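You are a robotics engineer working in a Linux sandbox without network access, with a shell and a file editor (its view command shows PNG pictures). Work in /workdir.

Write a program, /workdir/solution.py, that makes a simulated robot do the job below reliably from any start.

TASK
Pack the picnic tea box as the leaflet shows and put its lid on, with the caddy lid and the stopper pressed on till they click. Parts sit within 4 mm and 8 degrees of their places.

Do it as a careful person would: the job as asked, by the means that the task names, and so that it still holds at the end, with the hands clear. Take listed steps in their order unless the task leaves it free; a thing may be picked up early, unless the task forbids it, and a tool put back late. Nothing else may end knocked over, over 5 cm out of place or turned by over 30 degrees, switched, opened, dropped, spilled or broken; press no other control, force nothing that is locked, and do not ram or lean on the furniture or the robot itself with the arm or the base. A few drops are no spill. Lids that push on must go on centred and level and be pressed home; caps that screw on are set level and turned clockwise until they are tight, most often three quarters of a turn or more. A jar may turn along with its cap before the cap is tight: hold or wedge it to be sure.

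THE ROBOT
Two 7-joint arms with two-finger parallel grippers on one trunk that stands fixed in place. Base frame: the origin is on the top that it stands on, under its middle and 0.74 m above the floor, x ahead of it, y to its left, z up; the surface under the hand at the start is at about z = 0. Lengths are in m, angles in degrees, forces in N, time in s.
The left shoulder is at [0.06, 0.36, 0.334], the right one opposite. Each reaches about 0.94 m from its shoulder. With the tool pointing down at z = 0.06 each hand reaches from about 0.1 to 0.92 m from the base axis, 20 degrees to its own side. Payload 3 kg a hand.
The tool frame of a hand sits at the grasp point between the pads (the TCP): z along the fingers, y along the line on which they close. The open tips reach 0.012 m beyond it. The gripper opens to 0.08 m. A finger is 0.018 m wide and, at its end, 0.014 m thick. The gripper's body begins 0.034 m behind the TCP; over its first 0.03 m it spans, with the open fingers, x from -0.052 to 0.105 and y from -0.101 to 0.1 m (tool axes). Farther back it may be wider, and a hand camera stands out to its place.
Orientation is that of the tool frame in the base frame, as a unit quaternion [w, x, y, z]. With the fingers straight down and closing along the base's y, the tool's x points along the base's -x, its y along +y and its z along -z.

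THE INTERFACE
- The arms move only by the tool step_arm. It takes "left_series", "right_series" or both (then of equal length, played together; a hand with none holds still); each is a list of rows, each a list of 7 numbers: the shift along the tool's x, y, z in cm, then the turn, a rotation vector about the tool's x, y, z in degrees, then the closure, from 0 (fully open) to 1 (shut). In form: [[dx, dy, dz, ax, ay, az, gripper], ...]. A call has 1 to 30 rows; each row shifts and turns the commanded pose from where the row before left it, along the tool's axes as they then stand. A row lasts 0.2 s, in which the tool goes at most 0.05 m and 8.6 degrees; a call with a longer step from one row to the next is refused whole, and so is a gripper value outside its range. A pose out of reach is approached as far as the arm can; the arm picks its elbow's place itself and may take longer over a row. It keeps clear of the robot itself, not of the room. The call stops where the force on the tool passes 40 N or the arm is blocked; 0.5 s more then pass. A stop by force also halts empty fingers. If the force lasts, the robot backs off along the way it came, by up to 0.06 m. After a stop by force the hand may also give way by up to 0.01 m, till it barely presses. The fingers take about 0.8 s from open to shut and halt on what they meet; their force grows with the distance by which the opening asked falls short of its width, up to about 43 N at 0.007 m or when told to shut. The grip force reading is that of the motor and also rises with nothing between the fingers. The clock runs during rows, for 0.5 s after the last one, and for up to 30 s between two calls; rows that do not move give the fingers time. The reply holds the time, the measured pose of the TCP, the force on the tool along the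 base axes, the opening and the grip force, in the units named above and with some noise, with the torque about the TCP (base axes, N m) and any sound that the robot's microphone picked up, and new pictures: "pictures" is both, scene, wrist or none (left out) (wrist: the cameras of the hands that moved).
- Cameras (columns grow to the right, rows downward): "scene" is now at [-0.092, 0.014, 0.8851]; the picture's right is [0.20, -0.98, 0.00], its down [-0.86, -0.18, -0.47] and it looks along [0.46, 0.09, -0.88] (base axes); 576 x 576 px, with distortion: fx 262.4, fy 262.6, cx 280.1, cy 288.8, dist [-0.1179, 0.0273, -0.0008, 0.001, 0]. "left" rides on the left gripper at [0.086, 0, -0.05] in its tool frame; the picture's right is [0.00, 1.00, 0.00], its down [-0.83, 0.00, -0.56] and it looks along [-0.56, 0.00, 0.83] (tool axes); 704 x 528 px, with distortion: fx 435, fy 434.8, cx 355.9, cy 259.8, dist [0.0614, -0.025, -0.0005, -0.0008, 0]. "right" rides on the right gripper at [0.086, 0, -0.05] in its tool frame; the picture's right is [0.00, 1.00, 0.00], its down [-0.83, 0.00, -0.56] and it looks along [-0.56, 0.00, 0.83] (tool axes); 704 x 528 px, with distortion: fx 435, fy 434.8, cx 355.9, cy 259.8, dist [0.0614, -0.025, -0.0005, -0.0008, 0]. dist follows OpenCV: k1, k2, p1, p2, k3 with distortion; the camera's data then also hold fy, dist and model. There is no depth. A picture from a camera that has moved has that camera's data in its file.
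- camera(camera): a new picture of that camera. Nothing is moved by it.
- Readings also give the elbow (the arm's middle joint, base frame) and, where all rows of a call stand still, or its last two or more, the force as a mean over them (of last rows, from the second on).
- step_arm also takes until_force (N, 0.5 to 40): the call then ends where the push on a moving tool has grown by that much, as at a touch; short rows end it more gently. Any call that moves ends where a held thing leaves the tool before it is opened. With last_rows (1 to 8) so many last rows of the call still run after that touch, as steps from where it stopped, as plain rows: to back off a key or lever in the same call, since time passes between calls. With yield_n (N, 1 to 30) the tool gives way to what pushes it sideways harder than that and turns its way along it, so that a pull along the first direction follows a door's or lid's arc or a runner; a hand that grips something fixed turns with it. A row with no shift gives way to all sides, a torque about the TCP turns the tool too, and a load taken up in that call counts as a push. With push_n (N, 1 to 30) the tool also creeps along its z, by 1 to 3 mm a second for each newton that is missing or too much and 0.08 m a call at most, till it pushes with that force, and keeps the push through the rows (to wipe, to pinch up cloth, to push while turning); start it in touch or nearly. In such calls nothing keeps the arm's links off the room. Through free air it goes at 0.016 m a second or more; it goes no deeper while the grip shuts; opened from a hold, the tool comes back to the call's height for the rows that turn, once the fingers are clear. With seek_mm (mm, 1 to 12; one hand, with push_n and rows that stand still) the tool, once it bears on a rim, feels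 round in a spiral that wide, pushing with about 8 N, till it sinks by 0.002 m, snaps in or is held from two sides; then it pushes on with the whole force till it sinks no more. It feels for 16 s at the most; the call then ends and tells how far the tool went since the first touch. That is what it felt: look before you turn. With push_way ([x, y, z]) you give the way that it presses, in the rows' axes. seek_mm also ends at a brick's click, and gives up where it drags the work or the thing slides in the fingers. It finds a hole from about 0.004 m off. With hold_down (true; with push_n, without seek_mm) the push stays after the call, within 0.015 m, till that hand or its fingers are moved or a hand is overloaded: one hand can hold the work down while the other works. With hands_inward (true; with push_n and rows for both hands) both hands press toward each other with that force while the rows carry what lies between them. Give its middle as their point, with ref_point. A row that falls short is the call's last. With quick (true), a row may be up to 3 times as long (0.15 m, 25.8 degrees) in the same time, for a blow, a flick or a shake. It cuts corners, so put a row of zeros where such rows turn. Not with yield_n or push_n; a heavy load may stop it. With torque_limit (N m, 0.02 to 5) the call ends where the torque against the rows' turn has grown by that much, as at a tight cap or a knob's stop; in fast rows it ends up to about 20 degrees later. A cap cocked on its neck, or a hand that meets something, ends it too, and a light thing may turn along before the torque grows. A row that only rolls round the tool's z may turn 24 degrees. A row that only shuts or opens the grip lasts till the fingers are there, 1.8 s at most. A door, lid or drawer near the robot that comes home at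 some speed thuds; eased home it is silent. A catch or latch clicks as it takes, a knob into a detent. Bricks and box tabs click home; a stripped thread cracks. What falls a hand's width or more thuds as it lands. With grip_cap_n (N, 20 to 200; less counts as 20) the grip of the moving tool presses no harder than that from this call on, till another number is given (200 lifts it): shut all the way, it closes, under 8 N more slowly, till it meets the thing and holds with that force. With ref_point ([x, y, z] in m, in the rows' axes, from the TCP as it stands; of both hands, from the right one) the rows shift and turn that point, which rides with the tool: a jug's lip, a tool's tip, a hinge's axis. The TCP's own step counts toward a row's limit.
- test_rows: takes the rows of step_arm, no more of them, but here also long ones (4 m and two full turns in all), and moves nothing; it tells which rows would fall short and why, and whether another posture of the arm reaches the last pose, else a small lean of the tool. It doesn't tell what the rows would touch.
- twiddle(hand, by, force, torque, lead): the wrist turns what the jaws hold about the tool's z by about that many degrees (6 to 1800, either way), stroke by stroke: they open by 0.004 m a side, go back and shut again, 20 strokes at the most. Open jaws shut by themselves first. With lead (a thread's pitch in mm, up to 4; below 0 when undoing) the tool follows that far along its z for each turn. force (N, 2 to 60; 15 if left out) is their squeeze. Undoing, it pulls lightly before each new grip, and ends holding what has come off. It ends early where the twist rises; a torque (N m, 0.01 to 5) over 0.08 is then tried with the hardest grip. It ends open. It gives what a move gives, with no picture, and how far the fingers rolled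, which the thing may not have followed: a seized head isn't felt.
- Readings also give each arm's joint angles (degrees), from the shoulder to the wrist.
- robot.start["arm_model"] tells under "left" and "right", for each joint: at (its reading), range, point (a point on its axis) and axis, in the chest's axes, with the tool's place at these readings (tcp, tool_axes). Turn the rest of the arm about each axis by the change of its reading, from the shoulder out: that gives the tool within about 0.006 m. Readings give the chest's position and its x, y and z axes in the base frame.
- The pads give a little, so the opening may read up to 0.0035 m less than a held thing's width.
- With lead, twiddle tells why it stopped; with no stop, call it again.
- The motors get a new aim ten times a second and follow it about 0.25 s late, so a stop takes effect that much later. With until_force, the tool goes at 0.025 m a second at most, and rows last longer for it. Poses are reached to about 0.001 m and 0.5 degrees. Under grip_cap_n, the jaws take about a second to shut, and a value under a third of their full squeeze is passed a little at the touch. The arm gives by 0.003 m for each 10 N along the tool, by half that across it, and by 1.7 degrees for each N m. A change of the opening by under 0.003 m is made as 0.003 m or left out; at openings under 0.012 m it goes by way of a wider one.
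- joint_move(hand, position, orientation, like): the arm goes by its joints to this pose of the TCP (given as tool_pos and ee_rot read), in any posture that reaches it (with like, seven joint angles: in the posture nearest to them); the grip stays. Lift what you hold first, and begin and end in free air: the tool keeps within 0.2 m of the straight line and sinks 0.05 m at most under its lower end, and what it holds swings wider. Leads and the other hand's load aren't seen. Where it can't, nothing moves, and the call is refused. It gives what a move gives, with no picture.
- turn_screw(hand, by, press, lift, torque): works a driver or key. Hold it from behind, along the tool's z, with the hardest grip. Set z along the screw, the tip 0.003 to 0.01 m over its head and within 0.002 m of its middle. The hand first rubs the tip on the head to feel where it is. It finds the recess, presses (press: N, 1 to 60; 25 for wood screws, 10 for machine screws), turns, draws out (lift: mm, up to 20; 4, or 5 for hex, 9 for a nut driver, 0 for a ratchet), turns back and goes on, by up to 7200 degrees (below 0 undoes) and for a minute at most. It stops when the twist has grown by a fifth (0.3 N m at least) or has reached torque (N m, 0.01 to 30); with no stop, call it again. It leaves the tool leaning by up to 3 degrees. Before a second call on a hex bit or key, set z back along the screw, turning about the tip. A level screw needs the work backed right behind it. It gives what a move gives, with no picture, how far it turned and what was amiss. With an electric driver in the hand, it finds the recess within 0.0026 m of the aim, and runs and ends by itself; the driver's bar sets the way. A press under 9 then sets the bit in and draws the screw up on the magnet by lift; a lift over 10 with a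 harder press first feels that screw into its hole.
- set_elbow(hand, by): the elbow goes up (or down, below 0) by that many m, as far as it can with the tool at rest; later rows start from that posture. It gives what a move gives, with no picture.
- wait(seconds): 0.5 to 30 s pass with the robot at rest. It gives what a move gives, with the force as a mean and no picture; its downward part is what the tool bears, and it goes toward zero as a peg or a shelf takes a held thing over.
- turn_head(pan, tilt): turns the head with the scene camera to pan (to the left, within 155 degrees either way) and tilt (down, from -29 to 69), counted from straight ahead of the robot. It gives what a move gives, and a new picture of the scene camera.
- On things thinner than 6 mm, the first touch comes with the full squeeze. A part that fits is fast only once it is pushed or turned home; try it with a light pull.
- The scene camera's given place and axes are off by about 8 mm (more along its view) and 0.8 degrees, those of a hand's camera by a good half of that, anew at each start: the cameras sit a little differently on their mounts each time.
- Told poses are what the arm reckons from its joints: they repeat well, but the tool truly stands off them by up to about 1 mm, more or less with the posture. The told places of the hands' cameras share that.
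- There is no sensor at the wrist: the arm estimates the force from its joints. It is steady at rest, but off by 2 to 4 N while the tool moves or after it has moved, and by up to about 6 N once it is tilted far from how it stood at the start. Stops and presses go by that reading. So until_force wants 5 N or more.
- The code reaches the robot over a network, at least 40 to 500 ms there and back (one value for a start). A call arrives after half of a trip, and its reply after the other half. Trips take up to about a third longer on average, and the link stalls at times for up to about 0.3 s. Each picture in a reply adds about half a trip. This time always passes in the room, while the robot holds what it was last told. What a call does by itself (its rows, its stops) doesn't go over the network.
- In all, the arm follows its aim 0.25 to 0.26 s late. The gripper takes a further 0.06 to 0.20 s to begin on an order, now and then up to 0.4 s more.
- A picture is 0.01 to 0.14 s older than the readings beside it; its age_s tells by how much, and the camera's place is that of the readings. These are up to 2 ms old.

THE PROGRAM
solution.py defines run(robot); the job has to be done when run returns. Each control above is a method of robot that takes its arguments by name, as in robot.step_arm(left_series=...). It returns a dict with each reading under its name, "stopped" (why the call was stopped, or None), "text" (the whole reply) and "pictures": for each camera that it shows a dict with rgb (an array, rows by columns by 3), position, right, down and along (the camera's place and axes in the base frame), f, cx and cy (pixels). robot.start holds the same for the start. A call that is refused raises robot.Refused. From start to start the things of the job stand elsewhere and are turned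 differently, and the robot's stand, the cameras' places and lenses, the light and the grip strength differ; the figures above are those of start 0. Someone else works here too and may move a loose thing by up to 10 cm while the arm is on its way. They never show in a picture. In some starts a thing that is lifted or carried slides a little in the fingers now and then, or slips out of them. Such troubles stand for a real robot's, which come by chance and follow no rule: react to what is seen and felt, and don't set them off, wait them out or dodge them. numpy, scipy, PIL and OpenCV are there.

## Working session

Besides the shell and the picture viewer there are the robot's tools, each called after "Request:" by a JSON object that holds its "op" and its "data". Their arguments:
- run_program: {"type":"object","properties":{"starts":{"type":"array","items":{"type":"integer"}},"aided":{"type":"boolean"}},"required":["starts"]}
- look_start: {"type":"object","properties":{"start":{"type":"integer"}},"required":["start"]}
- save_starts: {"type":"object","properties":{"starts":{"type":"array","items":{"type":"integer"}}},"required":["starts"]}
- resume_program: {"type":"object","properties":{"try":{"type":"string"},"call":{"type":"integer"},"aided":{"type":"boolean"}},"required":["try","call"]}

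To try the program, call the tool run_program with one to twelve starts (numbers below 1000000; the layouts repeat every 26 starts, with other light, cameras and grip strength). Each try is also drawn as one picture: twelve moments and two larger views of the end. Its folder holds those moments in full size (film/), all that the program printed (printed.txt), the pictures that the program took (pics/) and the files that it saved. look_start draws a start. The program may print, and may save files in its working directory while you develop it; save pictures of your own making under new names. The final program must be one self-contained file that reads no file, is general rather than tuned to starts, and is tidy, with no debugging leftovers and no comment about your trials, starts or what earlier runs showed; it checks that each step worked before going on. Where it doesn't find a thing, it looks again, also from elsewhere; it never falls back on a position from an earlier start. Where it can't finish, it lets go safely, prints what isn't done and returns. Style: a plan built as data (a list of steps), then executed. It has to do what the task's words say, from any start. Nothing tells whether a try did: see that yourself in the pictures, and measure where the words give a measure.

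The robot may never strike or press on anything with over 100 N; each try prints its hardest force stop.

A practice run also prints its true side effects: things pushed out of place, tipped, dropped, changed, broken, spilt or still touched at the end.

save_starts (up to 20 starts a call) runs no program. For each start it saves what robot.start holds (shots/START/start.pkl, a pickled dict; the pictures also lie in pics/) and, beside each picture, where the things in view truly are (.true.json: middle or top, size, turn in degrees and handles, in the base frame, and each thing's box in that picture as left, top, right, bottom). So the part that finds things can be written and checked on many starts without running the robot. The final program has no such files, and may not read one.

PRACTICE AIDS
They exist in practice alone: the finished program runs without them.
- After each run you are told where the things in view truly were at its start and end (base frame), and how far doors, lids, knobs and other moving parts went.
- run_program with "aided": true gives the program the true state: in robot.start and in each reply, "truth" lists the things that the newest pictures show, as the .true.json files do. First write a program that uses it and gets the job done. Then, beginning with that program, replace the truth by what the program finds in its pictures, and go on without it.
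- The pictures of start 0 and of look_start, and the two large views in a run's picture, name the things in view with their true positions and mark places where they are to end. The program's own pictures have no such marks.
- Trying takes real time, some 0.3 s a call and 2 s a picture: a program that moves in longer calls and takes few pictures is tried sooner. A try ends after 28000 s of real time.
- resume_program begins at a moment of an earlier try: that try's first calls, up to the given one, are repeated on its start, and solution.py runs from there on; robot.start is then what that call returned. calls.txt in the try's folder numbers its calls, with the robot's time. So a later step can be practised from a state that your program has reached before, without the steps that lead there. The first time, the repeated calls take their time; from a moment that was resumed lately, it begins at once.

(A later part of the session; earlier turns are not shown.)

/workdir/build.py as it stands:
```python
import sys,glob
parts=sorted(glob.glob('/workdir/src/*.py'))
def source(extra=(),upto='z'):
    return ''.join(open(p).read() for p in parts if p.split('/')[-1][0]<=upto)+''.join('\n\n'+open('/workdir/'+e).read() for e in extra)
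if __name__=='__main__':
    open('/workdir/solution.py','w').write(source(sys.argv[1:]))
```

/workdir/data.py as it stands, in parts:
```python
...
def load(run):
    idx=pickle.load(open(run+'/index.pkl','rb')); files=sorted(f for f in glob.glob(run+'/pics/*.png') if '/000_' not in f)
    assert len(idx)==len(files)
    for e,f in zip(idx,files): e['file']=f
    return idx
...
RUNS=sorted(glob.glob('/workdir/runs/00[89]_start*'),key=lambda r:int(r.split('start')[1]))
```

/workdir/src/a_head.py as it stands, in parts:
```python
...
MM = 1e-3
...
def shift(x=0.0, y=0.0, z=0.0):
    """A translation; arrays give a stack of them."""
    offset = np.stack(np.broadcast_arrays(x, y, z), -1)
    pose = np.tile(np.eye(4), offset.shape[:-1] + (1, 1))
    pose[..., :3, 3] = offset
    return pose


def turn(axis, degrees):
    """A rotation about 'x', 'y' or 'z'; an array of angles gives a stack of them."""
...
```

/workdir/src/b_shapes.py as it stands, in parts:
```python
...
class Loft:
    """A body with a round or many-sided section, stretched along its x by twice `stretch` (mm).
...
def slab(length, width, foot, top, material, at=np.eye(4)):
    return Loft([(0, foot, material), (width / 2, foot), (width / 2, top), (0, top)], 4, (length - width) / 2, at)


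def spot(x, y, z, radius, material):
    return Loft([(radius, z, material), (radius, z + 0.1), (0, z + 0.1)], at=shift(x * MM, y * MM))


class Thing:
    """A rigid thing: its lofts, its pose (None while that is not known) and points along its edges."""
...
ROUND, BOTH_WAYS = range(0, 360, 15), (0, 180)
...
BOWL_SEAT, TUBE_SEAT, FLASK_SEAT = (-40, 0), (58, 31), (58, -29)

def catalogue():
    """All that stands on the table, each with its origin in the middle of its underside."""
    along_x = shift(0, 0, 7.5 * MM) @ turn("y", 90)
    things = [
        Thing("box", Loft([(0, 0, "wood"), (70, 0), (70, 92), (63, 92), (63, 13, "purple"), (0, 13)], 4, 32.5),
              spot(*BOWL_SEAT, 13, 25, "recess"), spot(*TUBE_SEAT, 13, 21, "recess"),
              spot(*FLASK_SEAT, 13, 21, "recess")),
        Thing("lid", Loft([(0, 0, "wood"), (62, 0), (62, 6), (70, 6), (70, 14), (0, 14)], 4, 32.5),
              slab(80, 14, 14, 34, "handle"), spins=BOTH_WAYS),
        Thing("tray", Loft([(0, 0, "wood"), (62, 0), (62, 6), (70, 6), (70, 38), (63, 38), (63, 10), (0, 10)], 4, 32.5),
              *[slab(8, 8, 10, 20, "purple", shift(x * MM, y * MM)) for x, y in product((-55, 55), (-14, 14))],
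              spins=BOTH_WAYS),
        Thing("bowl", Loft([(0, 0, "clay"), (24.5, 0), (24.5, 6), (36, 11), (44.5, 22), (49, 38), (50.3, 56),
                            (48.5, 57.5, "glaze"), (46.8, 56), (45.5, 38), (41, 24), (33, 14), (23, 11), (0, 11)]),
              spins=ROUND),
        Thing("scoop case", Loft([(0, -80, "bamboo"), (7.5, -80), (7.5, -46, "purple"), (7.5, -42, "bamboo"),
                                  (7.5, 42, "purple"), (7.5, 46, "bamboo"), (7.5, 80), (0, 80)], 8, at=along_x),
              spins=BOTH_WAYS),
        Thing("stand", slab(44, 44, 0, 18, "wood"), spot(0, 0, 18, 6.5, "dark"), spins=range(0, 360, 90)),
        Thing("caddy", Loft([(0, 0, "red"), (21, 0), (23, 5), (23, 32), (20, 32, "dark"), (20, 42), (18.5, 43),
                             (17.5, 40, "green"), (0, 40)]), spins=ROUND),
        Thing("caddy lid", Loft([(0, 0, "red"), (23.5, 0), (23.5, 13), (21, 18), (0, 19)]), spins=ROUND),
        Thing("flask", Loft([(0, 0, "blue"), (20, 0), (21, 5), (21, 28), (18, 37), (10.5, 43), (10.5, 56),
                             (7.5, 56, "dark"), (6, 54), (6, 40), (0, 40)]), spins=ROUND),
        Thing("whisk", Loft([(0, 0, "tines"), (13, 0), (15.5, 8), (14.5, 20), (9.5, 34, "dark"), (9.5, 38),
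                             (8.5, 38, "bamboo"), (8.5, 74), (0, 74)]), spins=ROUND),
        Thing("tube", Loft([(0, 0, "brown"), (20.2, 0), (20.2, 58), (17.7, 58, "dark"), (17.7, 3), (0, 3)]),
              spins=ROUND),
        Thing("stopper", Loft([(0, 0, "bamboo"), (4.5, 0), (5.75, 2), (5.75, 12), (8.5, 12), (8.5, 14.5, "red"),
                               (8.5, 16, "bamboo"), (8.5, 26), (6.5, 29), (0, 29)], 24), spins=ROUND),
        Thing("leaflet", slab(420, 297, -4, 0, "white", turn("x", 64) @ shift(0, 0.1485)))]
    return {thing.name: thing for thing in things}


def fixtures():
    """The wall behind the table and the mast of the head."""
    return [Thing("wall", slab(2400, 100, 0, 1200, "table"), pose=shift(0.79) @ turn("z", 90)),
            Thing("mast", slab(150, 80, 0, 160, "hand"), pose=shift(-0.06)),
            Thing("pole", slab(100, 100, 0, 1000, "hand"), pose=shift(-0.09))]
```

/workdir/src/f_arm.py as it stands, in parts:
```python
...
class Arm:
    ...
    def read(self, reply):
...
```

```bash
cd /workdir && cat src/f_arm.py dev_truth.py ex6.py
```

```text
# ---------------------------------------------------------------- moving the arms

FULL_OPENING = 0.08
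TIPS = 0.0115
ELBOWS = np.radians([0, 35, -35, 70, -70])
PARKS = (90, 50, 130)


@dataclass
class Approach:
    """A way for an arm to get down to a tool pose, from a posture that hovers over it."""
    score: float
    choice: int
    hover: np.ndarray
    park: int


class Arm:
    """One arm with its gripper, its camera and what it holds."""

    def __init__(self, robot, name, scene):
        self.robot, self.name, self.scene = robot, name, scene
        self.chain = Chain(robot.start["arm_model"][name], robot.start["chest position"])
        self.other = None
        self.mount = np.eye(4)
        self.load, self.hold = None, None
        self.asked = FULL_OPENING
        self.read(robot.start)

    def read(self, reply):
        self.pose = shift(*reply[f"{self.name}_tool_pos"])
        self.pose[:3, :3] = Rotation.from_quat(np.roll(reply[f"{self.name}_ee_rot"], -1)).as_matrix()
        self.joints = self.chain.joints(np.array(reply[f"{self.name}_joint angles"]))
        self.opening = reply[f"{self.name}_grip_width"]
        self.force = np.array(reply[f"{self.name}_ft_force"])
        if self.load:
            self.load.pose = self.pose @ self.hold

    def call(self, control, **arguments):
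        try:
            reply = control(**arguments)
        except self.robot.Refused as refusal:
            raise Setback(f"the {self.name} arm refused a move: {refusal}") from refusal
        self.read(reply)
        return reply

    def picture(self):
        self.call(self.robot.wait, seconds=0.5)
        return Picture(self.robot.camera(camera=self.name)["pictures"][self.name], self)

    # -- straight moves

    def rows(self, pose, step):
        """Rows that take the tool straight to a pose, at most `step` in each."""
        way = inverse(self.pose) @ pose
        spin = Rotation.from_matrix(way[:3, :3]).as_rotvec()
        count = int(np.ceil(max(np.linalg.norm(way[:3, 3]) / step, np.degrees(np.linalg.norm(spin)) / 7, 1)))
        return [[*(100 * way[:3, 3] @ twist([0, 0, 0, *spin * k / count])[:3, :3] / count), *np.degrees(spin) / count]
                for k in range(count)]

    def series(self, rows):
        closure = float(np.clip(1 - self.asked / FULL_OPENING, 0, 1))
        return {f"{self.name}_series": [[*map(float, row), closure] for row in rows]}

    def play(self, rows, **options):
        for first in range(0, len(rows), 30):
            reply = self.call(self.robot.step_arm, **self.series(rows[first:first + 30]), **options)
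            if reply["stopped"]:
                break
        return reply

    def glide(self, pose, step=0.02, **options):
        return self.play(self.rows(pose, step), **options)

    def grip(self, opening, **options):
        self.asked = opening
        return self.play([[0] * 6], **options)

    # -- clearance

    def obstacles(self):
        return [thing for thing in self.scene if thing.pose is not None and thing is not self.load]

    def hand_balls(self, opening):
        return np.vstack([PALM_BALLS, finger_balls(opening)])

    def body_balls(self, joints):
        hand = placed_balls(self.chain.tool(joints), self.hand_balls(FULL_OPENING))
        return np.concatenate([self.chain.balls(joints), hand], -2)

    def hand_room(self, poses, balls, ignore=None):
        """The gap that balls on the tool leave to the things, at each of a stack of tool poses."""
        return gap_to([thing for thing in self.obstacles() if thing is not ignore], placed_balls(poses, balls))

    def link_room(self, joints, balls):
        """The gap that the links leave to the things, and the hand and the wrist to their own arm."""
        links, hand = self.chain.balls(joints), placed_balls(self.chain.tool(joints), balls)
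        far_end = np.concatenate([links[:, WRIST], hand], 1)
        return np.min([gap_to(self.obstacles(), links[:, 9:]), links[:, 9:, 2].min(1) - 0.06,
                       gap_between(far_end, links[:, UPPER_ARM]), gap_between(hand, links[:, FOREARM]) + 0.02], axis=0)

    def parked(self, park):
        return np.radians([-self.chain.side * park, -10, 0, -120, 0, 110, 0])

    def approach(self, poses, lifts, balls, bias=0.0, ignore=None):
        """The roomiest way to come straight down by `lifts` to one of some tool poses, or None."""
        room = self.hand_room(poses, balls, ignore)
        worth = bias + np.minimum(room, 0.012) / 0.012
        choices = np.flatnonzero(room > MM)
        lifts = np.broadcast_to(lifts, len(poses))
        best = None
        for elbow in ELBOWS:
            if not len(choices) or best and best.score > worth[choices].max() + 1.7 - 0.3 * abs(elbow):
                break
            hovers, fits = self.chain.reach(shift(z=lifts[choices]) @ poses[choices], np.full(len(choices), elbow))
            fits &= self.chain.slack(hovers) > 4
            chosen, hovers = choices[fits], hovers[fits]
            if not len(chosen):
                continue
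            halfway, _ = self.chain.follow(shift(z=lifts[chosen] / 2) @ poses[chosen], hovers)
            lows, fits = self.chain.follow(poses[chosen], halfway)
            slack = np.minimum(self.chain.slack(hovers), self.chain.slack(lows))
            bodies = np.concatenate([self.body_balls(hovers), self.body_balls(lows)], 1)
            apart = np.array([np.minimum(gap_between(bodies, self.other.body_balls(self.other.parked(park))), 0.06)
                              for park in PARKS])
            links = np.min([self.link_room(hovers, balls), self.link_room(lows, balls), apart.max(0) - 0.01], axis=0)
            scores = worth[chosen] + np.minimum(slack, 20) / 20 + np.minimum(links, 0.04) / 0.04 - 0.3 * abs(elbow)
            scores -= 0.03 * np.abs(hovers - self.joints).max(1) + 0.3 * np.abs(hovers[:, 4]) ** 2
            scores[~fits | (slack < 4) | (links < 0.01) | (lows[:, 3] > -0.62)] = -np.inf
            k = scores.argmax()
            if scores[k] > (best.score if best else -np.inf):
                best = Approach(scores[k], chosen[k], hovers[k], PARKS[apart[:, k].argmax()])
        return best

    # -- moves by the joints

    def is_clear(self, start, goal):
        """Whether the straight way between two postures keeps clear, as far as its ends allow."""
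        path = np.linspace(start, goal, 3 + int(np.abs(goal - start).max() / 0.04))
        balls = self.hand_balls(self.opening)
        if self.load:
            balls = np.vstack([balls, self.load.balls(self.hold)])
        tools = self.chain.tool(path)
        hand = placed_balls(tools, balls)
        whole = np.concatenate([self.chain.balls(path), hand], 1)
        rooms = [(self.hand_room(tools, balls), 0.012), (self.link_room(path, balls), 0.02),
                 (gap_between(whole, self.other.body_balls(self.other.joints)), 0.03),
                 (hand[..., 2].min(1), 0.08), (tools[:, 2, 3] - tools[[0, -1], 2, 3].min() + 0.04, 0.0)]
        return all(room.min() > min(margin, room[0], room[-1]) - MM for room, margin in rooms)

    def route(self, goal):
        """Postures that lead to a goal: straight, by way of higher ones, or drawn in. None if none do."""
        ends = np.array([self.joints, goal])
        raised, _ = self.chain.follow(shift(z=0.12) @ self.chain.tool(ends), ends)
        drawn_in = np.array([[end[0] + end[2] * np.cos(end[1]), -0.17, 0, -2.1, 0, 1.93, end[6]] for end in ends])
        detours = [[], raised[1:], raised[:1], raised, drawn_in[1:], drawn_in[:1], drawn_in,
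                   [raised[0], *drawn_in], [*drawn_in, raised[1]], [raised[0], *drawn_in, raised[1]]]
        for detour in detours:
            stops = np.array([self.joints, *detour, goal])
            if (self.chain.slack(stops[1:]) > 2).all() and all(map(self.is_clear, stops, stops[1:])):
                return stops

    def travel(self, goal):
        """Goes to a posture if there is a clear way to it, and tells whether there was."""
        stops = self.route(goal)
        if stops is None:
            return False
        for start, end in zip(stops, stops[1:]):
            legs = int(np.ceil(np.abs(end - start)[:6].max() / 1.2 + 1e-6))
            for joints in np.linspace(start, end, legs + 1)[1:]:
                pose = self.chain.tool(joints)
                reply = self.call(self.robot.joint_move, hand=self.name, position=pose[:3, 3].tolist(),
                                  orientation=np.roll(Rotation.from_matrix(pose[:3, :3]).as_quat(), 1).tolist(),
                                  like=self.chain.readings(joints).tolist())
                if reply["stopped"]:
                    raise Setback(f"the {self.name} arm was stopped on its way: {reply['stopped']}")
        return True

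    def park(self, park=PARKS[0]):
        goal = np.r_[self.parked(park)[:6], self.joints[6]]
        return np.abs(goal - self.joints).max() < 0.15 or self.travel(goal)

    def hover(self, approach):
        """Sends the other arm out of the way and goes to the start of an approach."""
        there = self.other.park(approach.park) and self.travel(approach.hover)
        if not (there or self.park() and self.other.park(approach.park) and self.travel(approach.hover)):
            raise Setback(f"the {self.name} arm found no clear way")
import json,pickle,time
NAMES={'picnic tea box':'box','picnic tea bowl':'bowl','red tea caddy':'caddy','red caddy lid':'caddy lid','brown whisk tube':'tube','picnic whisk':'whisk','blue sweet flask':'flask','straw stopper':'stopper','inner tea tray':'tray','tea scoop case':'scoop case','tea box lid':'lid','tea box leaflet':'leaflet'}
def truth_pose(thing,t):
    c=t['centre']
    if thing.name=='leaflet': return shift(c[0],c[1],0)@turn('z',t['yaw'])@shift(0,-0.0965)
    if thing.name=='stopper' and t['tilt']>45: return shift(*c)@turn('z',t['yaw'])@turn('y',90)@shift(0,0,-0.0145)
    return shift(c[0],c[1],t['foot_top_z'][0])@turn('z',t['yaw'])
def take_truth(things,truth):
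    for t in truth:
        if t['name'] in NAMES: things[NAMES[t['name']]].pose=truth_pose(things[NAMES[t['name']]],t)
class Spy:
    def __init__(s,robot):
        s.r=robot; s.start=robot.start; s.Refused=robot.Refused; s.last=robot.start; s.moves=[]
    def __getattr__(s,n):
        f=getattr(s.r,n)
        def g(**k):
            before={h:s.last[h+'_joint angles'] for h in ('left','right')}
            try: rep=f(**k)
            except s.Refused as e:
                s.moves.append((n,k,before,None)); raise
            if 'left_joint angles' in rep:
                if n=='joint_move': s.moves.append((n,k,before,rep[k['hand']+'_joint angles'],rep['time']-s.last['time']))
                s.last=rep
            return rep
        return g
LENS = shift(0.086, 0, -0.05) @ turn("y", -34.24) @ turn("z", 90)
class Picture:
    def __init__(s,shot,arm): pass
def run(robot):
    np.set_printoptions(precision=3,suppress=True,linewidth=200); robot=Spy(robot)
    log=open('log.txt','w')
    def P(*a): print(*a,file=log,flush=True)
    things=catalogue(); scene=list(things.values())+fixtures()
    arms={n:Arm(robot,n,scene) for n in ('left','right')}
    L,R=arms.values(); L.other,R.other=R,L; scene+=[L.chain.foot,R.chain.foot]
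    T={t['name']:t for t in robot.start['truth']}; take_truth(things,robot.start['truth'])
    index=[]
    def pic(arm,tag):
        arm.call(robot.wait,seconds=0.5); rep=robot.camera(camera=arm.name)
        for t in rep['truth']: T[t['name']]=t
        take_truth(things,rep['truth'])
        shot=rep['pictures'][arm.name]
        index.append(dict(tag=tag,hand=arm.name,opening=arm.opening,tool=arm.pose,truth=rep['truth'],shot={k:v for k,v in shot.items() if k!='rgb'}))
    def look(cands,poses,tag,bias=0.0,lift=0.0):
        t=time.time()
        found=[(a.approach(poses,lift,a.hand_balls(0.08),bias),a) for a in cands]; found=[f for f in found if f[0]]
        if not found: P(tag,'no approach'); return
        ap,arm=max(found,key=lambda f:f[0].score); t1=time.time()-t
        try: arm.hover(ap)
        except Setback as e: P(tag,'SETBACK',e,arm.chain.readings(ap.hover)); return
        P(tag,arm.name,round(ap.score,2),ap.park,np.round(arm.chain.readings(ap.hover)),np.round(np.degrees(abs(arm.joints-ap.hover).max()),1),round(t1,1),round(time.time()-t,1))
        pic(arm,tag); return arm,poses[ap.choice]
    def eye(point,d,yaw,pitch):
        return shift(*point)@turn('z',np.array(yaw,float))@turn('y',-pitch)@FINGERS_DOWN@turn('y',-34.24)@shift(0,0,-d)@turn('z',90)@inverse(LENS)
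    def calib(arm):
        b=things['box'].centre
        for k,yaws in enumerate(([-100,-80,-60],[-20,0,20],[80,100,120,140])):
            look([arm],eye(b,0.29,yaws,-10),f'cal{k}')
    for arm,ys in ((R,(-0.58,-0.25)),(L,(0.42,0.08))):
        for y in ys: look([arm],eye([0.36,y,0],0.55,[0],-34.24),'survey')
        calib(arm)
    look([L,R],eye(things['leaflet'].centre,0.33,[0],15),'leaflet')
    for name in ('bowl','caddy','caddy lid','tube','whisk','flask','stopper','tray','scoop case','lid'):
        th=things[name]
        if th.pose is None: P(name,'no truth'); continue
        top=th.heights(th.pose)[1]; c=th.centre
        yaws=np.arange(0,360,15.); leans=np.array([0,20,-20,40,-40.])
        if name in('tray','scoop case','lid'): yaws=heading(th.pose[:3,0])+np.array([0,180.])
        Y,Ln=[a.ravel() for a in np.meshgrid(yaws,leans)]
        side={'bowl':0.0485,'tray':0.0665}.get(name,0)
        poses=shift(c[0],c[1],top+0.045)@turn('z',Y)@shift(0,side)@turn('y',Ln)@FINGERS_DOWN
        r=look([L,R],poses,name+'_high',-abs(Ln)/25,0.17-top-0.045)
        if r:
            arm,pose=r; h=arm.pose
            if name in ('caddy lid','stopper','tube','whisk'):
                arm.glide(pose); P('low',(arm.pose[:3,3]-pose[:3,3])*1000); pic(arm,name+'_low'); arm.glide(h)
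    pickle.dump(robot.moves,open("moves.pkl","wb")); pickle.dump(index,open('index.pkl','wb')); json.dump(T,open('truth.json','w'))
```

```bash
cd /workdir && cat data.py vis.py t_cal.py t_prof.py fake.py
```

```text
import pickle,glob,cv2,numpy as np,json
def load(run):
    idx=pickle.load(open(run+'/index.pkl','rb')); files=sorted(f for f in glob.glob(run+'/pics/*.png') if '/000_' not in f)
    assert len(idx)==len(files)
    for e,f in zip(idx,files): e['file']=f
    return idx
def rgb(e): return cv2.imread(e['file'])[...,::-1].copy()
RUNS=sorted(glob.glob('/workdir/runs/00[89]_start*'),key=lambda r:int(r.split('start')[1]))
import build,sys,time; exec(build.source(['dev_truth.py']))
from data import *
np.set_printoptions(precision=2,suppress=True,linewidth=220)
class FA:
    def __init__(s,scene): s.scene=scene; s.mount=np.eye(4)
def world():
    things=catalogue(); scene=list(things.values())
    st=pickle.load(open('/workdir/shots/0/start.pkl','rb'))
    scene+=[Chain(st['arm_model'][h],st['chest position']).foot for h in ('left','right')]
    return things,{h:FA(scene) for h in ('left','right')}
def pic(e,arms):
    a=arms[e['hand']]; a.pose=e['tool']; a.opening=e['opening']; return Picture(dict(e['shot'],rgb=rgb(e)),a)
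def draw(p,things,crop=None,zoom=1,gamma=0.7,found=True):
    im=(255*(p.shot['rgb']/255.)**gamma).astype(np.uint8)[...,::-1].copy(); o=np.zeros(2)
    if crop:
        uv=p.project(carry(things[0].pose,things[0].points)); c=(uv.max(0)+uv.min(0))/2; half=(uv.max(0)-uv.min(0)).max()/2*1.15+4; zoom=crop/2/half; o=c-half
    im=cv2.warpAffine(im,np.array([[zoom,0,-o[0]*zoom],[0,zoom,-o[1]*zoom]]),(crop,crop) if crop else (int(704*zoom),int(528*zoom)),flags=cv2.INTER_CUBIC)
    for t in things:
        m=p.match(t,0,2); uv=(p.project(carry(t.pose,m.points))-o)*zoom
        for q,f in zip(uv,m.found): cv2.circle(im,tuple(np.round(q*16).astype(int).tolist()),16,(0,255,0) if f else (255,0,255),-1,cv2.LINE_AA,4)
    return im[::-1,::-1].copy()
def sheet(ims,cols,out='tmp/a.png'):
    ims=list(ims)
    while len(ims)%cols: ims.append(ims[0]*0)
    cv2.imwrite(out,np.vstack([np.hstack(ims[i:i+cols]) for i in range(0,len(ims),cols)]))
def mvec(m): return np.r_[m[:3,3]*1000,np.degrees(Rotation.from_matrix(m[:3,:3]).as_rotvec())]
from vis import *
out={}
for r in RUNS:
    idx=load(r); things,arms=world()
    for h in ('right','left'):
        es=[e for e in idx if e['hand']==h and (e['tag'].startswith('cal') or e['tag']=='survey')]
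        for e in idx[:10][::-1]: take_truth(things,e['truth'])
        things['stopper'].pose=None
        ps=[pic(e,arms) for e in es]; box=things['box']; P0=box.pose.copy(); t=time.time()
        for sl in (36,6): s=fit(ps,box,spread(15,15,0,0,0,3),sl,mount_leeway=spread(8,8,10,1,1,1))
        d=mvec(inverse(P0)@box.pose); res=np.hstack([p.misses(box,p.match(box,0,2)) for p in ps])
        print(r[-7:],h[0],len(ps),'box',d[[0,1,5]],'mount',mvec(arms[h].mount),'sup %.2f res %.2f t %.1f'%(s[0],np.median(abs(res)),time.time()-t))
        out[r,h]=(arms[h].mount,box.pose)
        if r==RUNS[6] and h=='right': sheet([draw(p,[t for t in things.values() if t.pose is not None]) for p in ps[1:]],2)
pickle.dump(out,open('tmp/cal.pkl','wb'))
from vis import *
cal=pickle.load(open('tmp/cal.pkl','rb'))
names=sys.argv[1].split(',')
for name in names:
  groups={}; errs=[]; ims=[]; sups=[]
  for r in RUNS[::int(sys.argv[2]) if len(sys.argv)>2 else 1]:
    idx=load(r); things,arms=world(); th=things[name]
    for e in idx[:10][::-1]: take_truth(things,e['truth'])
    for h in arms: arms[h].mount=cal[r,h][0]
    for e in idx:
        take_truth(things,e['truth'])
        if not(e['tag'].rsplit('_',1)[0]==name or name=='box' and e['tag'] in('cal0','cal2') or name==e['tag']): continue
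        if e['hand']=='left' and r[-2:] in('t8','16'): continue
        P0=th.pose.copy(); p=pic(e,arms)
        if name=='stopper':
            best=None
            for y in range(0,360,30):
                th.pose=about(P0[:3,3]+P0[:3,2]*0.0145,turn('z',y))@P0; s=fit([p],th,spread(3,3,0,0,0,20),8)
                if best is None or s[0]>best[0][0]: best=(s,th.pose)
            s,th.pose=best; P0=shift(*(P0[:3,3]+P0[:3,2]*0.0145-th.pose[:3,2]*0.0145-th.pose[:3,3]))@th.pose
        else:
            things['stopper'].pose=None
            s=fit([p],th,spread(4,4,0,0,0,2 if len(th.spins)<9 else 0),8)
        errs.append(np.r_[(th.pose-P0)[:2,3]*1000,((th.pose-P0)[:2,3]*1000)@unit(P0[:2,3]-p.eye[:2])]); sups.append(s[0])
        if len(ims)<8: ims.append(draw(p,[th],crop=380))
        m=p.match(th,0,5); miss=-p.misses(th,m); P=m.points[m.found]; N=m.normals[m.found]
        ch=p.edges(th)[0][m.found]; firsts=np.cumsum([0]+[len(l.quads) for l in th.lofts])
        for k,(x,n,d,c) in enumerate(zip(P,N,miss,ch)):
            li=np.searchsorted(firsts,th.sides[c,0],'right')-1; l=th.lofts[li]; a,b=(th.sides[c]-firsts[li])//l.sides
            y=carry(inverse(l.at),[x])[0]
            if l.sides==4: er=np.array([np.sign(y[0]),0,0]) if abs(y[0])-l.stretch>abs(y[1]) else np.array([0,np.sign(y[1]),0])
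            else: er=unit(y*[1,1,0])
            key=(li,'ring',max(a,b),tuple((l.profile[max(a,b)]*1000).round(1).tolist())) if a!=b else (li,'side',a,tuple((l.profile[a]*1000).round(1).tolist()))
            if l.sides==4 and a!=b: key+=('x' if er[0] else 'y',)
            W=th.pose@l.at; uv=p.project(carry(W,np.array([y,y+er*MM,y+UP*MM,y+[MM,0,0],y+[0,MM,0]])))
            groups.setdefault(key,[]).append([*((uv[1:]-uv[0])@n),d])
  errs=np.array(errs); print(name,len(errs),'err sd',errs.std(0),'mean',errs.mean(0),'max',abs(errs).max(0),'support',np.percentile(sups,[0,10,50]))
  for k in sorted(groups):
    A=np.array(groups[k])
    if len(A)<40: continue
    cols=[0] if k[1]=='side' else [0,1,2,3] if k[0]>0 else [0,1]
    f=lambda x:np.r_[A[:,cols]@x-A[:,4],x*0.7]
    x=least_squares(f,np.zeros(len(cols)),loss='cauchy',f_scale=0.8).x
    print('   ',k[0],k[1],*k[3:],len(A),'d',x,'res %.2f'%np.median(abs(f(x))))
  sheet(ims,4,f'tmp/p_{name}.png')
import pickle,json,glob,numpy as np,sys,os
from scipy.spatial.transform import Rotation
class Fake:
    class Refused(Exception): pass
    def __init__(s,i,G):
        s.start=pickle.load(open(f'/workdir/shots/{i}/start.pkl','rb')); s.G=G
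        T={}
        for f in glob.glob(f'/workdir/shots/{i}/pics/*.true.json'):
            for t in json.load(open(f))['things']: T[t['name']]=t
        s.start['truth']=list(T.values()); s.st=dict(s.start); s.n=0
        s.ch={h:G['Chain'](s.start['arm_model'][h],s.start['chest position']) for h in ('left','right')}
    def set(s,h,q):
        T=s.ch[h].tool(q); s.st[h+'_joint angles']=s.ch[h].readings(q); s.st[h+'_tool_pos']=T[:3,3]; s.st[h+'_ee_rot']=np.roll(Rotation.from_matrix(T[:3,:3]).as_quat(),1)
        return dict(s.st)
    def joint_move(s,hand,position,orientation,like): s.n+=1; return s.set(hand,s.ch[hand].joints(np.array(like)))
    def wait(s,seconds): return dict(s.st)
    def camera(s,camera): return dict(s.st)
    def step_arm(s,**k): return dict(s.st)
if __name__=='__main__':
    os.chdir('/workdir/tmp'); G={}; exec(open('/workdir/solution.py').read(),G)
    for i in map(int,sys.argv[1:]):
        r=Fake(i,G); G['run'](r); print(i,r.n); print(open('log.txt').read())
```

View /workdir/start0/pics/000_scene.png

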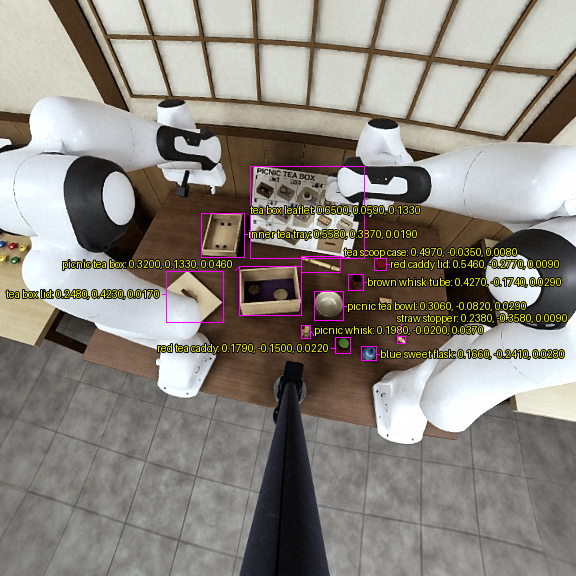

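```bash
cd /workdir && git add -A src build.py *.py >/dev/null 2>&1; git commit -qm "geometry, vision, arm" ; python - <<'E'
from data import *
idx=load(RUNS[3])
print([(e['tag'],e['hand']) for e in idx])
ims=[cv2.imread(e['file'])[::-1,::-1] for e in idx if e['tag']=='survey']
cv2.imwrite('tmp/a.png',np.vstack([np.hstack(ims[:2][::-1]),np.hstack(ims[2:])]))
E
python t_prof.py flask,stopper,tray,"scoop case",lid 2
```

```text
[('survey', 'right'), ('survey', 'right'), ('cal0', 'right'), ('cal1', 'right'), ('cal2', 'right'), ('survey', 'left'), ('survey', 'left'), ('cal0', 'left'), ('cal1', 'left'), ('cal2', 'left'), ('leaflet', 'right'), ('bowl_high', 'right'), ('caddy_high', 'right'), ('caddy lid_high', 'right'), ('caddy lid_low', 'right'), ('tube_high', 'left'), ('tube_low', 'left'), ('whisk_high', 'left'), ('whisk_low', 'left'), ('flask_high', 'left'), ('stopper_high', 'left'), ('stopper_low', 'left'), ('tray_high', 'left'), ('scoop case_high', 'right'), ('lid_high', 'right')]
flask 8 err sd [0.55 0.64 0.78] mean [-0.35 -0.74 -0.08] max [0.96 1.86 1.61] support [0.72 0.74 0.85]
    0 ring (20.0, 0.0) 53 d [1.48 7.43] res 0.27
    0 ring (21.0, 5.0) 41 d [-1.87 -0.06] res 0.42
    0 ring (21.0, 28.0) 61 d [0.03 0.46] res 0.28
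    0 ring (10.5, 56.0) 204 d [ 0.1 -0.2] res 0.16
    0 ring (7.5, 56.0) 248 d [0.05 0.09] res 0.25
    0 ring (6.0, 54.0) 49 d [0.7  0.37] res 0.13
    0 side (21.0, 5.0) 70 d [-0.26] res 0.98
stopper 18 err sd [0.49 1.22 0.97] mean [-0.13 -0.46 -0.3 ] max [1.18 2.65 2.  ] support [0.6  0.79 0.87]
    0 ring (4.5, 0.0) 206 d [-0.52 -0.38] res 0.27
    0 ring (8.5, 12.0) 136 d [-0.16 -1.39] res 0.46
    0 ring (8.5, 14.5) 197 d [0.06 0.03] res 0.23
    0 ring (8.5, 16.0) 204 d [0.09 0.42] res 0.18
    0 ring (6.5, 29.0) 343 d [-0.54 -0.29] res 0.24
    0 side (5.8, 2.0) 54 d [-0.17] res 0.52
    0 side (8.5, 16.0) 103 d [-0.06] res 0.14
tray 10 err sd [0.69 0.89 1.03] mean [-0.44 -0.01 -0.2 ] max [1.19 1.72 1.55] support [0.64 0.65 0.68]
    0 ring (70.0, 38.0) x 290 d [-0.03  0.07] res 0.20
    0 ring (70.0, 38.0) y 665 d [ 0.03 -0.16] res 0.15
    0 ring (63.0, 38.0) x 260 d [ 0.1  -0.04] res 0.18
    0 ring (63.0, 38.0) y 380 d [0.15 0.21] res 0.26
    0 ring (63.0, 10.0) x 241 d [-0.04 -1.94] res 0.97
    0 ring (63.0, 10.0) y 257 d [-1.3  -0.13] res 0.95
scoop case 11 err sd [0.67 0.95 0.73] mean [ 0.18  0.04 -0.65] max [1.29 1.63 1.43] support [0.8  0.81 0.82]
    0 ring (7.5, -46.0) 66 d [ 1.66 -0.49] res 0.16
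    0 ring (7.5, -42.0) 66 d [ 1.72 -0.55] res 0.17
    0 ring (7.5, 42.0) 66 d [1.83 0.6 ] res 0.26
    0 ring (7.5, 46.0) 66 d [1.75 0.53] res 0.25
    0 ring (7.5, 80.0) 52 d [0.51 0.01] res 0.36
    0 side (7.5, -80.0) 136 d [0.12] res 0.06
    0 side (7.5, -42.0) 374 d [0.13] res 0.02
    0 side (7.5, 46.0) 138 d [0.12] res 0.06
lid 7 err sd [0.96 0.78 0.78] mean [-0.46 -0.54 -0.83] max [2.16 1.9  1.92] support [0.89 0.9  0.91]
    0 ring (70.0, 14.0) x 203 d [-0.02 -0.05] res 0.08
    0 ring (70.0, 14.0) y 476 d [-0.26 -0.44] res 0.16
    1 ring (7.0, 34.0) y 218 d [-0.31 -0.12 -0.68 -0.05] res 0.25bash: git: command not found
```

```bash
cd /workdir && python - <<'E'
import cv2,numpy as np
ims=[cv2.imread(f'tmp/p_{n}.png')[:380] for n in ('flask','stopper','tray','scoop case','lid')]
cv2.imwrite('tmp/b.png',np.vstack(ims[:4]))
E
```

```text
(no output)
```

View /workdir/tmp/b.png

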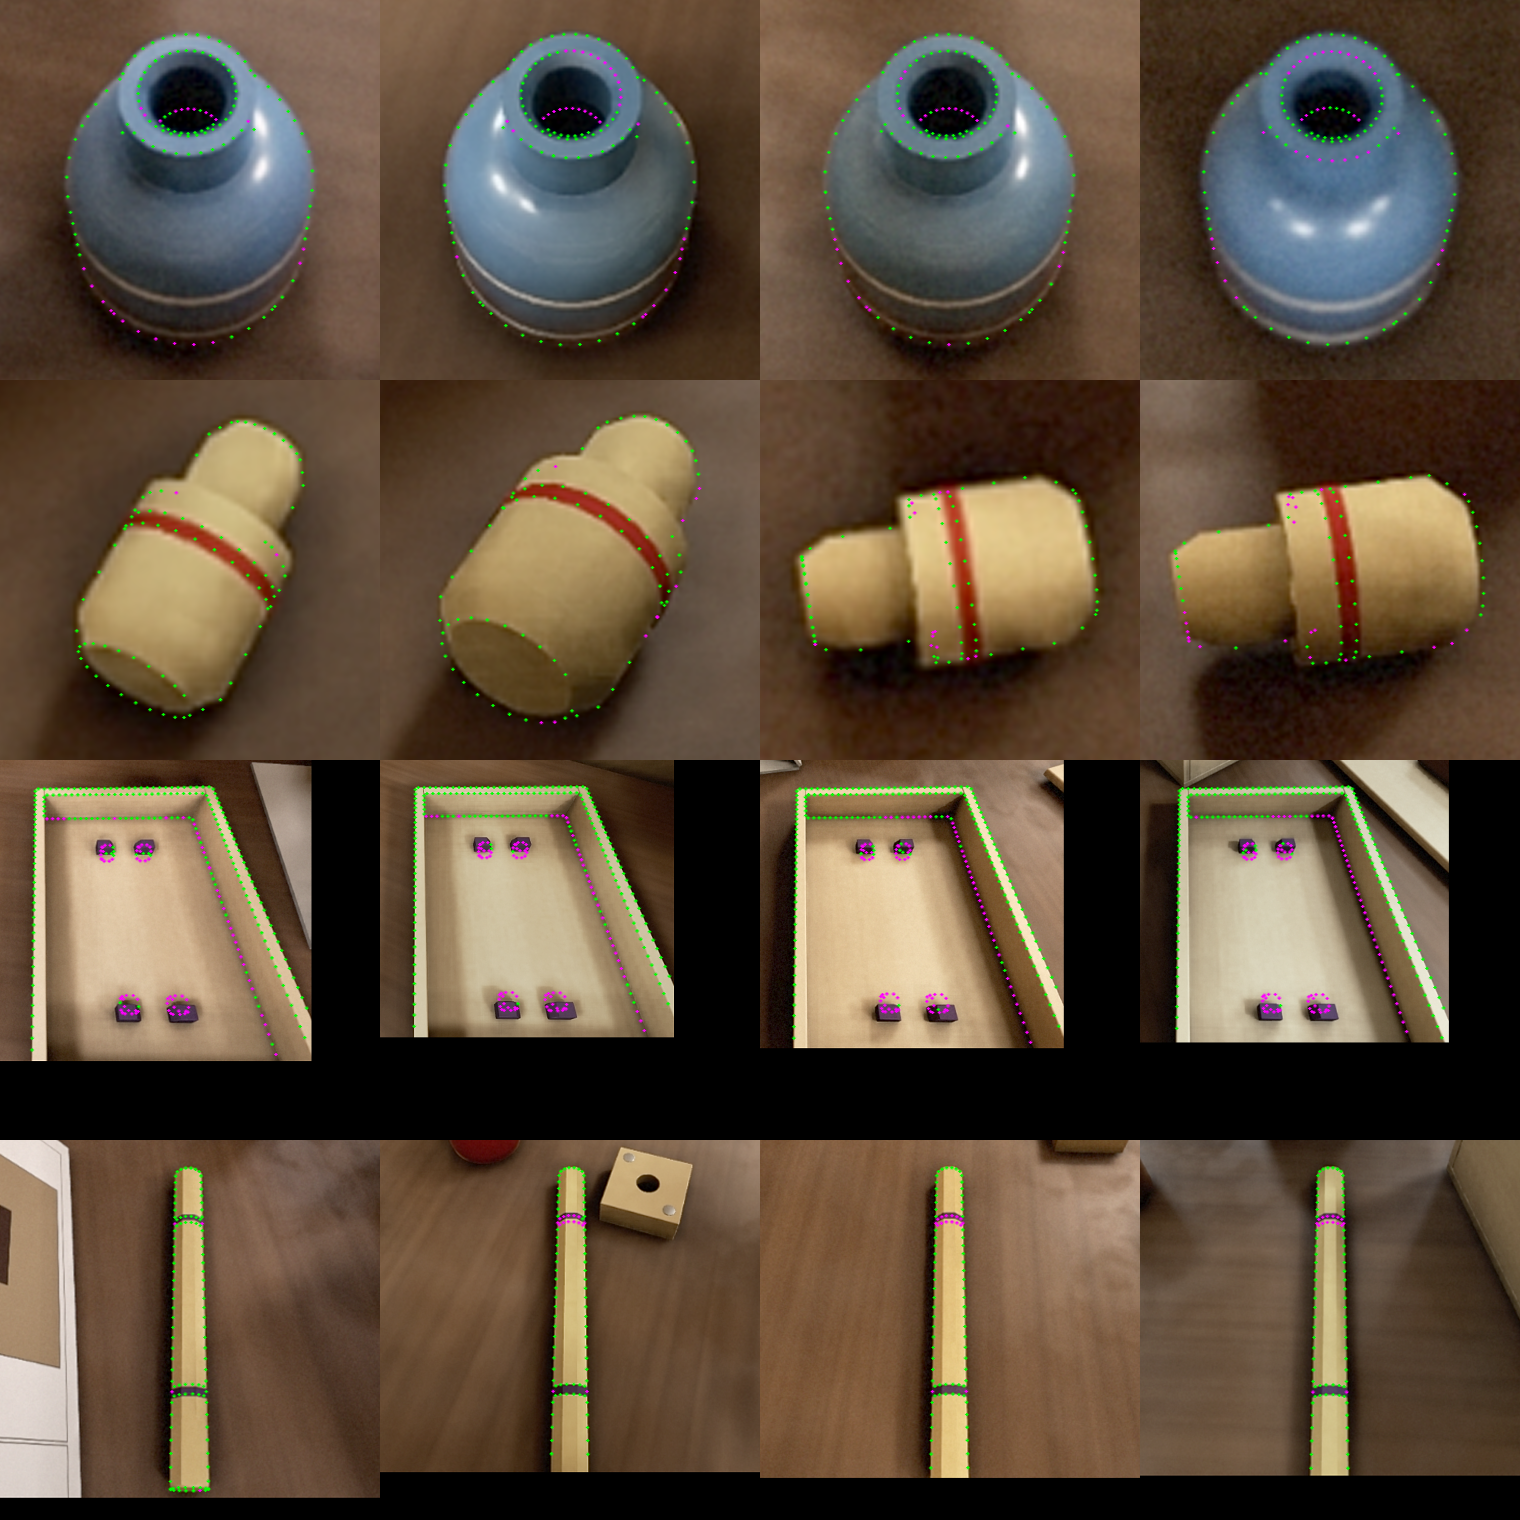

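View /workdir/tmp/a.png

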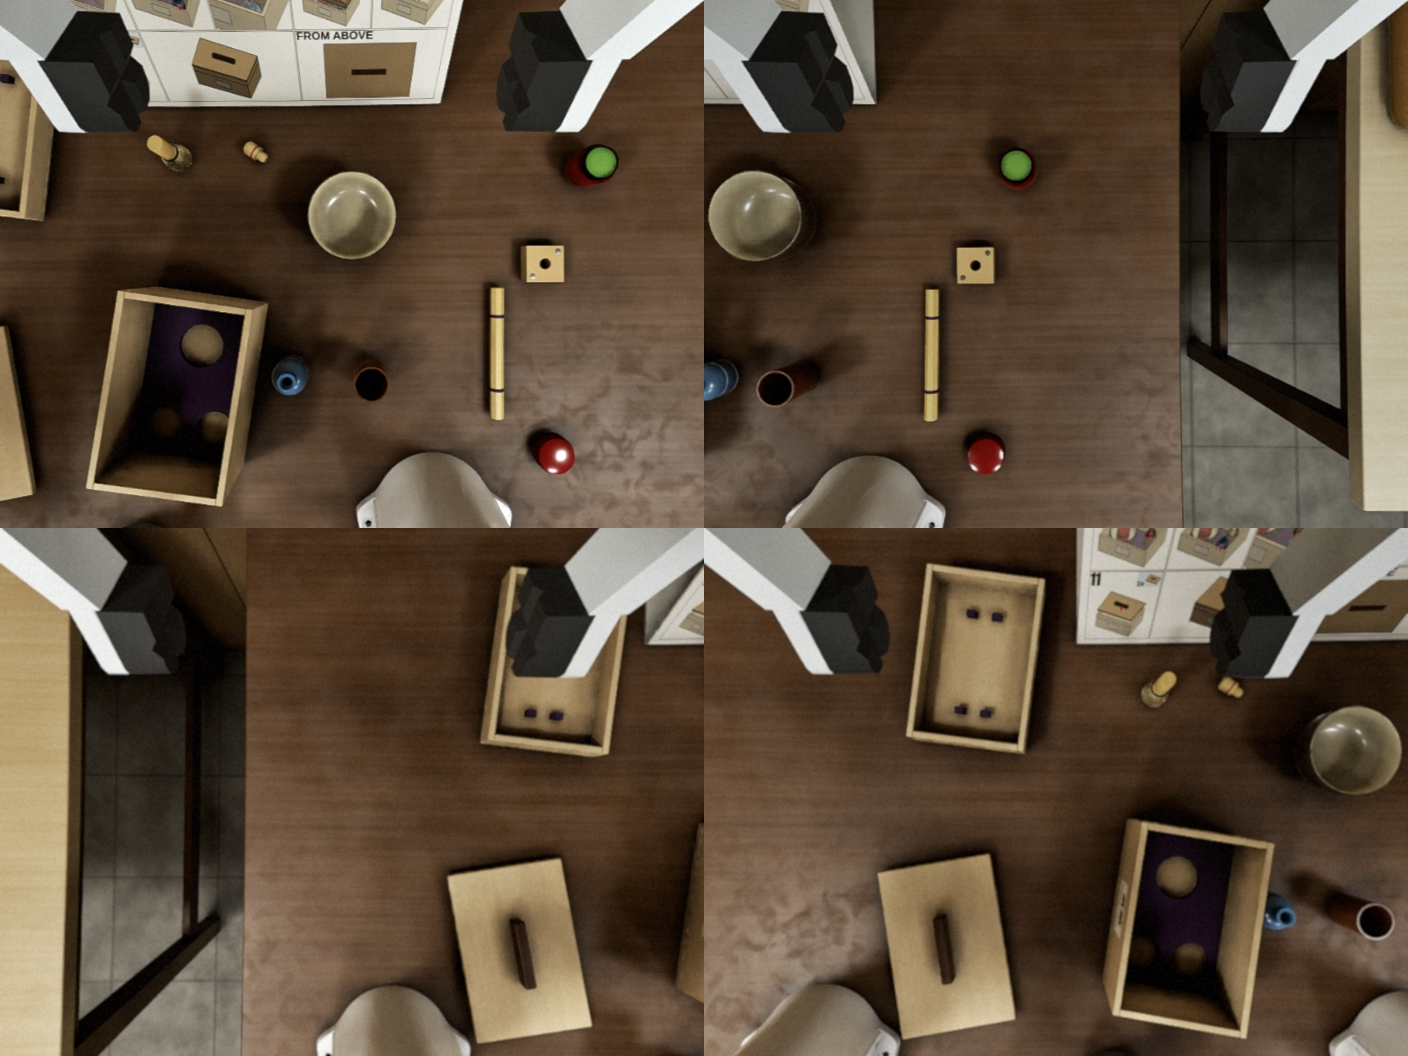

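```bash
cd /workdir && mkdir -p bak && cp -r src bak/src0 && python - <<'E'
import re
s=open('src/b_shapes.py').read()
a=s.index('def catalogue():'); b=s.index('def fixtures():')
new='''def catalogue():
    """All that stands on the table, each with its origin in the middle of its underside."""
    along_x = shift(0, 0, 7.5 * MM) @ turn("y", 90)
    plug = [(0, 0, "wood"), (62, 0), (62, 6), (70, 6)]
    things = [
        Thing("box", Loft([(0, 0, "wood"), (70, 0), (70, 92), (63, 92), (63, 14, "purple"), (0, 14)], 4, 32.5),
              spot(*BOWL_SEAT, 14, 24, "recess"), spot(*TUBE_SEAT, 14, 20, "recess"),
              spot(*FLASK_SEAT, 14, 21, "recess")),
        Thing("lid", Loft(plug + [(70, 14), (0, 14)], 4, 32.5), slab(80, 14, 14, 34, "handle"), spins=BOTH_WAYS),
        Thing("tray", Loft(plug + [(70, 38), (63, 38), (63, 7), (0, 7)], 4, 32.5),
              *[slab(10, 6, 7, 15, "purple", shift(x * MM, y * MM) @ turn("z", 90))
                for x, y in product((-60, 60), (-14, 14))], spins=BOTH_WAYS),
        Thing("bowl", Loft([(0, 0, "clay"), (24.5, 0), (24.5, 6), (36, 11), (44.5, 22), (49, 38), (50.4, 57),
                            (48.9, 58.3, "glaze"), (47.5, 57.5), (46.7, 55), (45.5, 38), (41, 24), (33, 14), (23, 11),
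                            (0, 11)]), spins=ROUND),
        Thing("scoop case", Loft([(0, -80, "bamboo"), (7.6, -80), (7.6, -48, "purple"), (7.6, -44, "bamboo"),
                                  (7.6, 44, "purple"), (7.6, 48, "bamboo"), (7.6, 80), (0, 80)], 8, at=along_x),
              spins=BOTH_WAYS),
        Thing("stand", slab(44, 44, 0, 18, "wood"), spot(0, 0, 18, 6.5, "dark"), spins=range(0, 360, 90)),
        Thing("caddy", Loft([(0, 0, "red"), (21, 0), (22.7, 5), (23, 31.3), (20, 31.3, "dark"), (20, 40), (18, 42),
                             (17.3, 39.2, "green"), (0, 39.2)]), spins=ROUND),
        Thing("caddy lid", Loft([(0, 0, "red"), (23.3, 0), (23.3, 14), (21, 17.5), (0, 18.5)]), spins=ROUND),
        Thing("flask", Loft([(0, 0, "blue"), (20, 0), (20.7, 5), (21, 28), (18, 37), (10.5, 43), (10.5, 56),
                             (7.5, 56, "dark"), (6, 54), (6, 40), (0, 40)]), spins=ROUND),
        Thing("whisk", Loft([(0, 0, "tines"), (13, 0), (15, 8), (14.5, 20), (10, 35.3, "dark"), (10, 40),
                             (8.4, 40, "bamboo"), (8.4, 74), (0, 74)]), spins=ROUND),
        Thing("tube", Loft([(0, 0, "brown"), (20.2, 0), (20.2, 58), (18, 58, "dark"), (18, 3), (0, 3)]), spins=ROUND),
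        Thing("stopper", Loft([(0, 0, "bamboo"), (4, 0), (5.7, 2), (5.7, 11), (8.5, 11), (8.5, 14.6, "red"),
                               (8.5, 16.4, "bamboo"), (8.5, 26), (6, 29), (0, 29)], 24), spins=ROUND),
        Thing("leaflet", slab(420, 297, -4, 0, "white", turn("x", 64) @ shift(0, 0.1485)))]
    return {thing.name: thing for thing in things}


'''
open('src/b_shapes.py','w').write(s[:a]+new+s[b:])
E
python t_prof.py tray,"scoop case","caddy lid",tube,bowl 2;  python - <<'E'
import cv2,numpy as np
ims=[cv2.imread(f'/workdir/tmp/p_{n}.png')[:380] for n in ('tray','caddy lid','tube','bowl')]
cv2.imwrite('/workdir/tmp/b.png',np.vstack(ims[:4]))
E
```

```text
tray 10 err sd [0.68 0.93 1.02] mean [-0.39  0.02 -0.25] max [1.22 1.81 1.53] support [0.73 0.76 0.81]
    0 ring (70.0, 38.0) x 290 d [-0.09  0.2 ] res 0.14
    0 ring (70.0, 38.0) y 665 d [ 0.07 -0.23] res 0.15
    0 ring (63.0, 38.0) x 260 d [ 0.16 -0.03] res 0.15
    0 ring (63.0, 38.0) y 381 d [0.14 0.17] res 0.27
    0 ring (63.0, 7.0) x 249 d [ 1.03 -0.45] res 0.98
    0 ring (63.0, 7.0) y 313 d [-0.2   0.07] res 1.36
    1 side (3.0, 7.0) 47 d [0.87] res 0.83
    3 ring (3.0, 15.0) y 43 d [ 0.96  2.93 -0.06  0.3 ] res 0.71
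    4 side (3.0, 7.0) 41 d [1.04] res 0.70
scoop case 11 err sd [0.97 1.   0.74] mean [-0.32 -0.24  1.04] max [2.28 1.93 2.68] support [0.81 0.82 0.83]
    0 ring (7.6, -48.0) 66 d [-1.44  0.46] res 0.15
    0 ring (7.6, -44.0) 66 d [-1.56  0.5 ] res 0.15
    0 ring (7.6, 44.0) 66 d [-1.55 -0.51] res 0.19
    0 ring (7.6, 48.0) 66 d [-1.52 -0.48] res 0.20
    0 ring (7.6, 80.0) 51 d [-1.82  0.61] res 0.42
    0 side (7.6, -80.0) 138 d [0.01] res 0.01
    0 side (7.6, -44.0) 396 d [0.01] res 0.03
    0 side (7.6, 48.0) 142 d [0.] res 0.01
caddy lid 12 err sd [0.69 0.78 0.64] mean [ 0.27  0.25 -0.17] max [1.6  1.84 1.57] support [0.58 0.62 0.71]
    0 ring (23.3, 0.0) 156 d [-0.01  0.04] res 1.11
    0 ring (23.3, 14.0) 169 d [-0.35 -0.11] res 1.05
    0 ring (21.0, 17.5) 121 d [ 0.35 -0.57] res 0.70
    0 side (23.3, 0.0) 71 d [-0.17] res 0.86
tube 22 err sd [0.7  0.96 0.66] mean [0.09 0.15 0.53] max [1.45 1.99 1.45] support [0.56 0.58 0.68]
    0 ring (20.2, 0.0) 292 d [1.13 1.82] res 1.56
    0 ring (20.2, 58.0) 666 d [-0.79 -1.4 ] res 0.91
    0 ring (18.0, 58.0) 756 d [0.14 0.  ] res 0.15
    0 ring (18.0, 3.0) 105 d [-0.39  0.27] res 2.19
    0 side (20.2, 0.0) 398 d [-0.25] res 1.93
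bowl 10 err sd [0.56 0.77 0.65] mean [-0.27  0.24 -0.14] max [1.28 1.32 1.08] support [0.66 0.68 0.79]
    0 ring (49.0, 38.0) 138 d [ 0.01 -3.22] res 0.77
    0 ring (50.4, 57.0) 522 d [ 0.37 -0.56] res 0.58
    0 ring (48.9, 58.3) 716 d [0.07 0.37] res 0.16
    0 ring (46.7, 55.0) 73 d [-0.23 -0.78] res 0.32
    0 side (49.0, 38.0) 42 d [0.12] res 0.61
```

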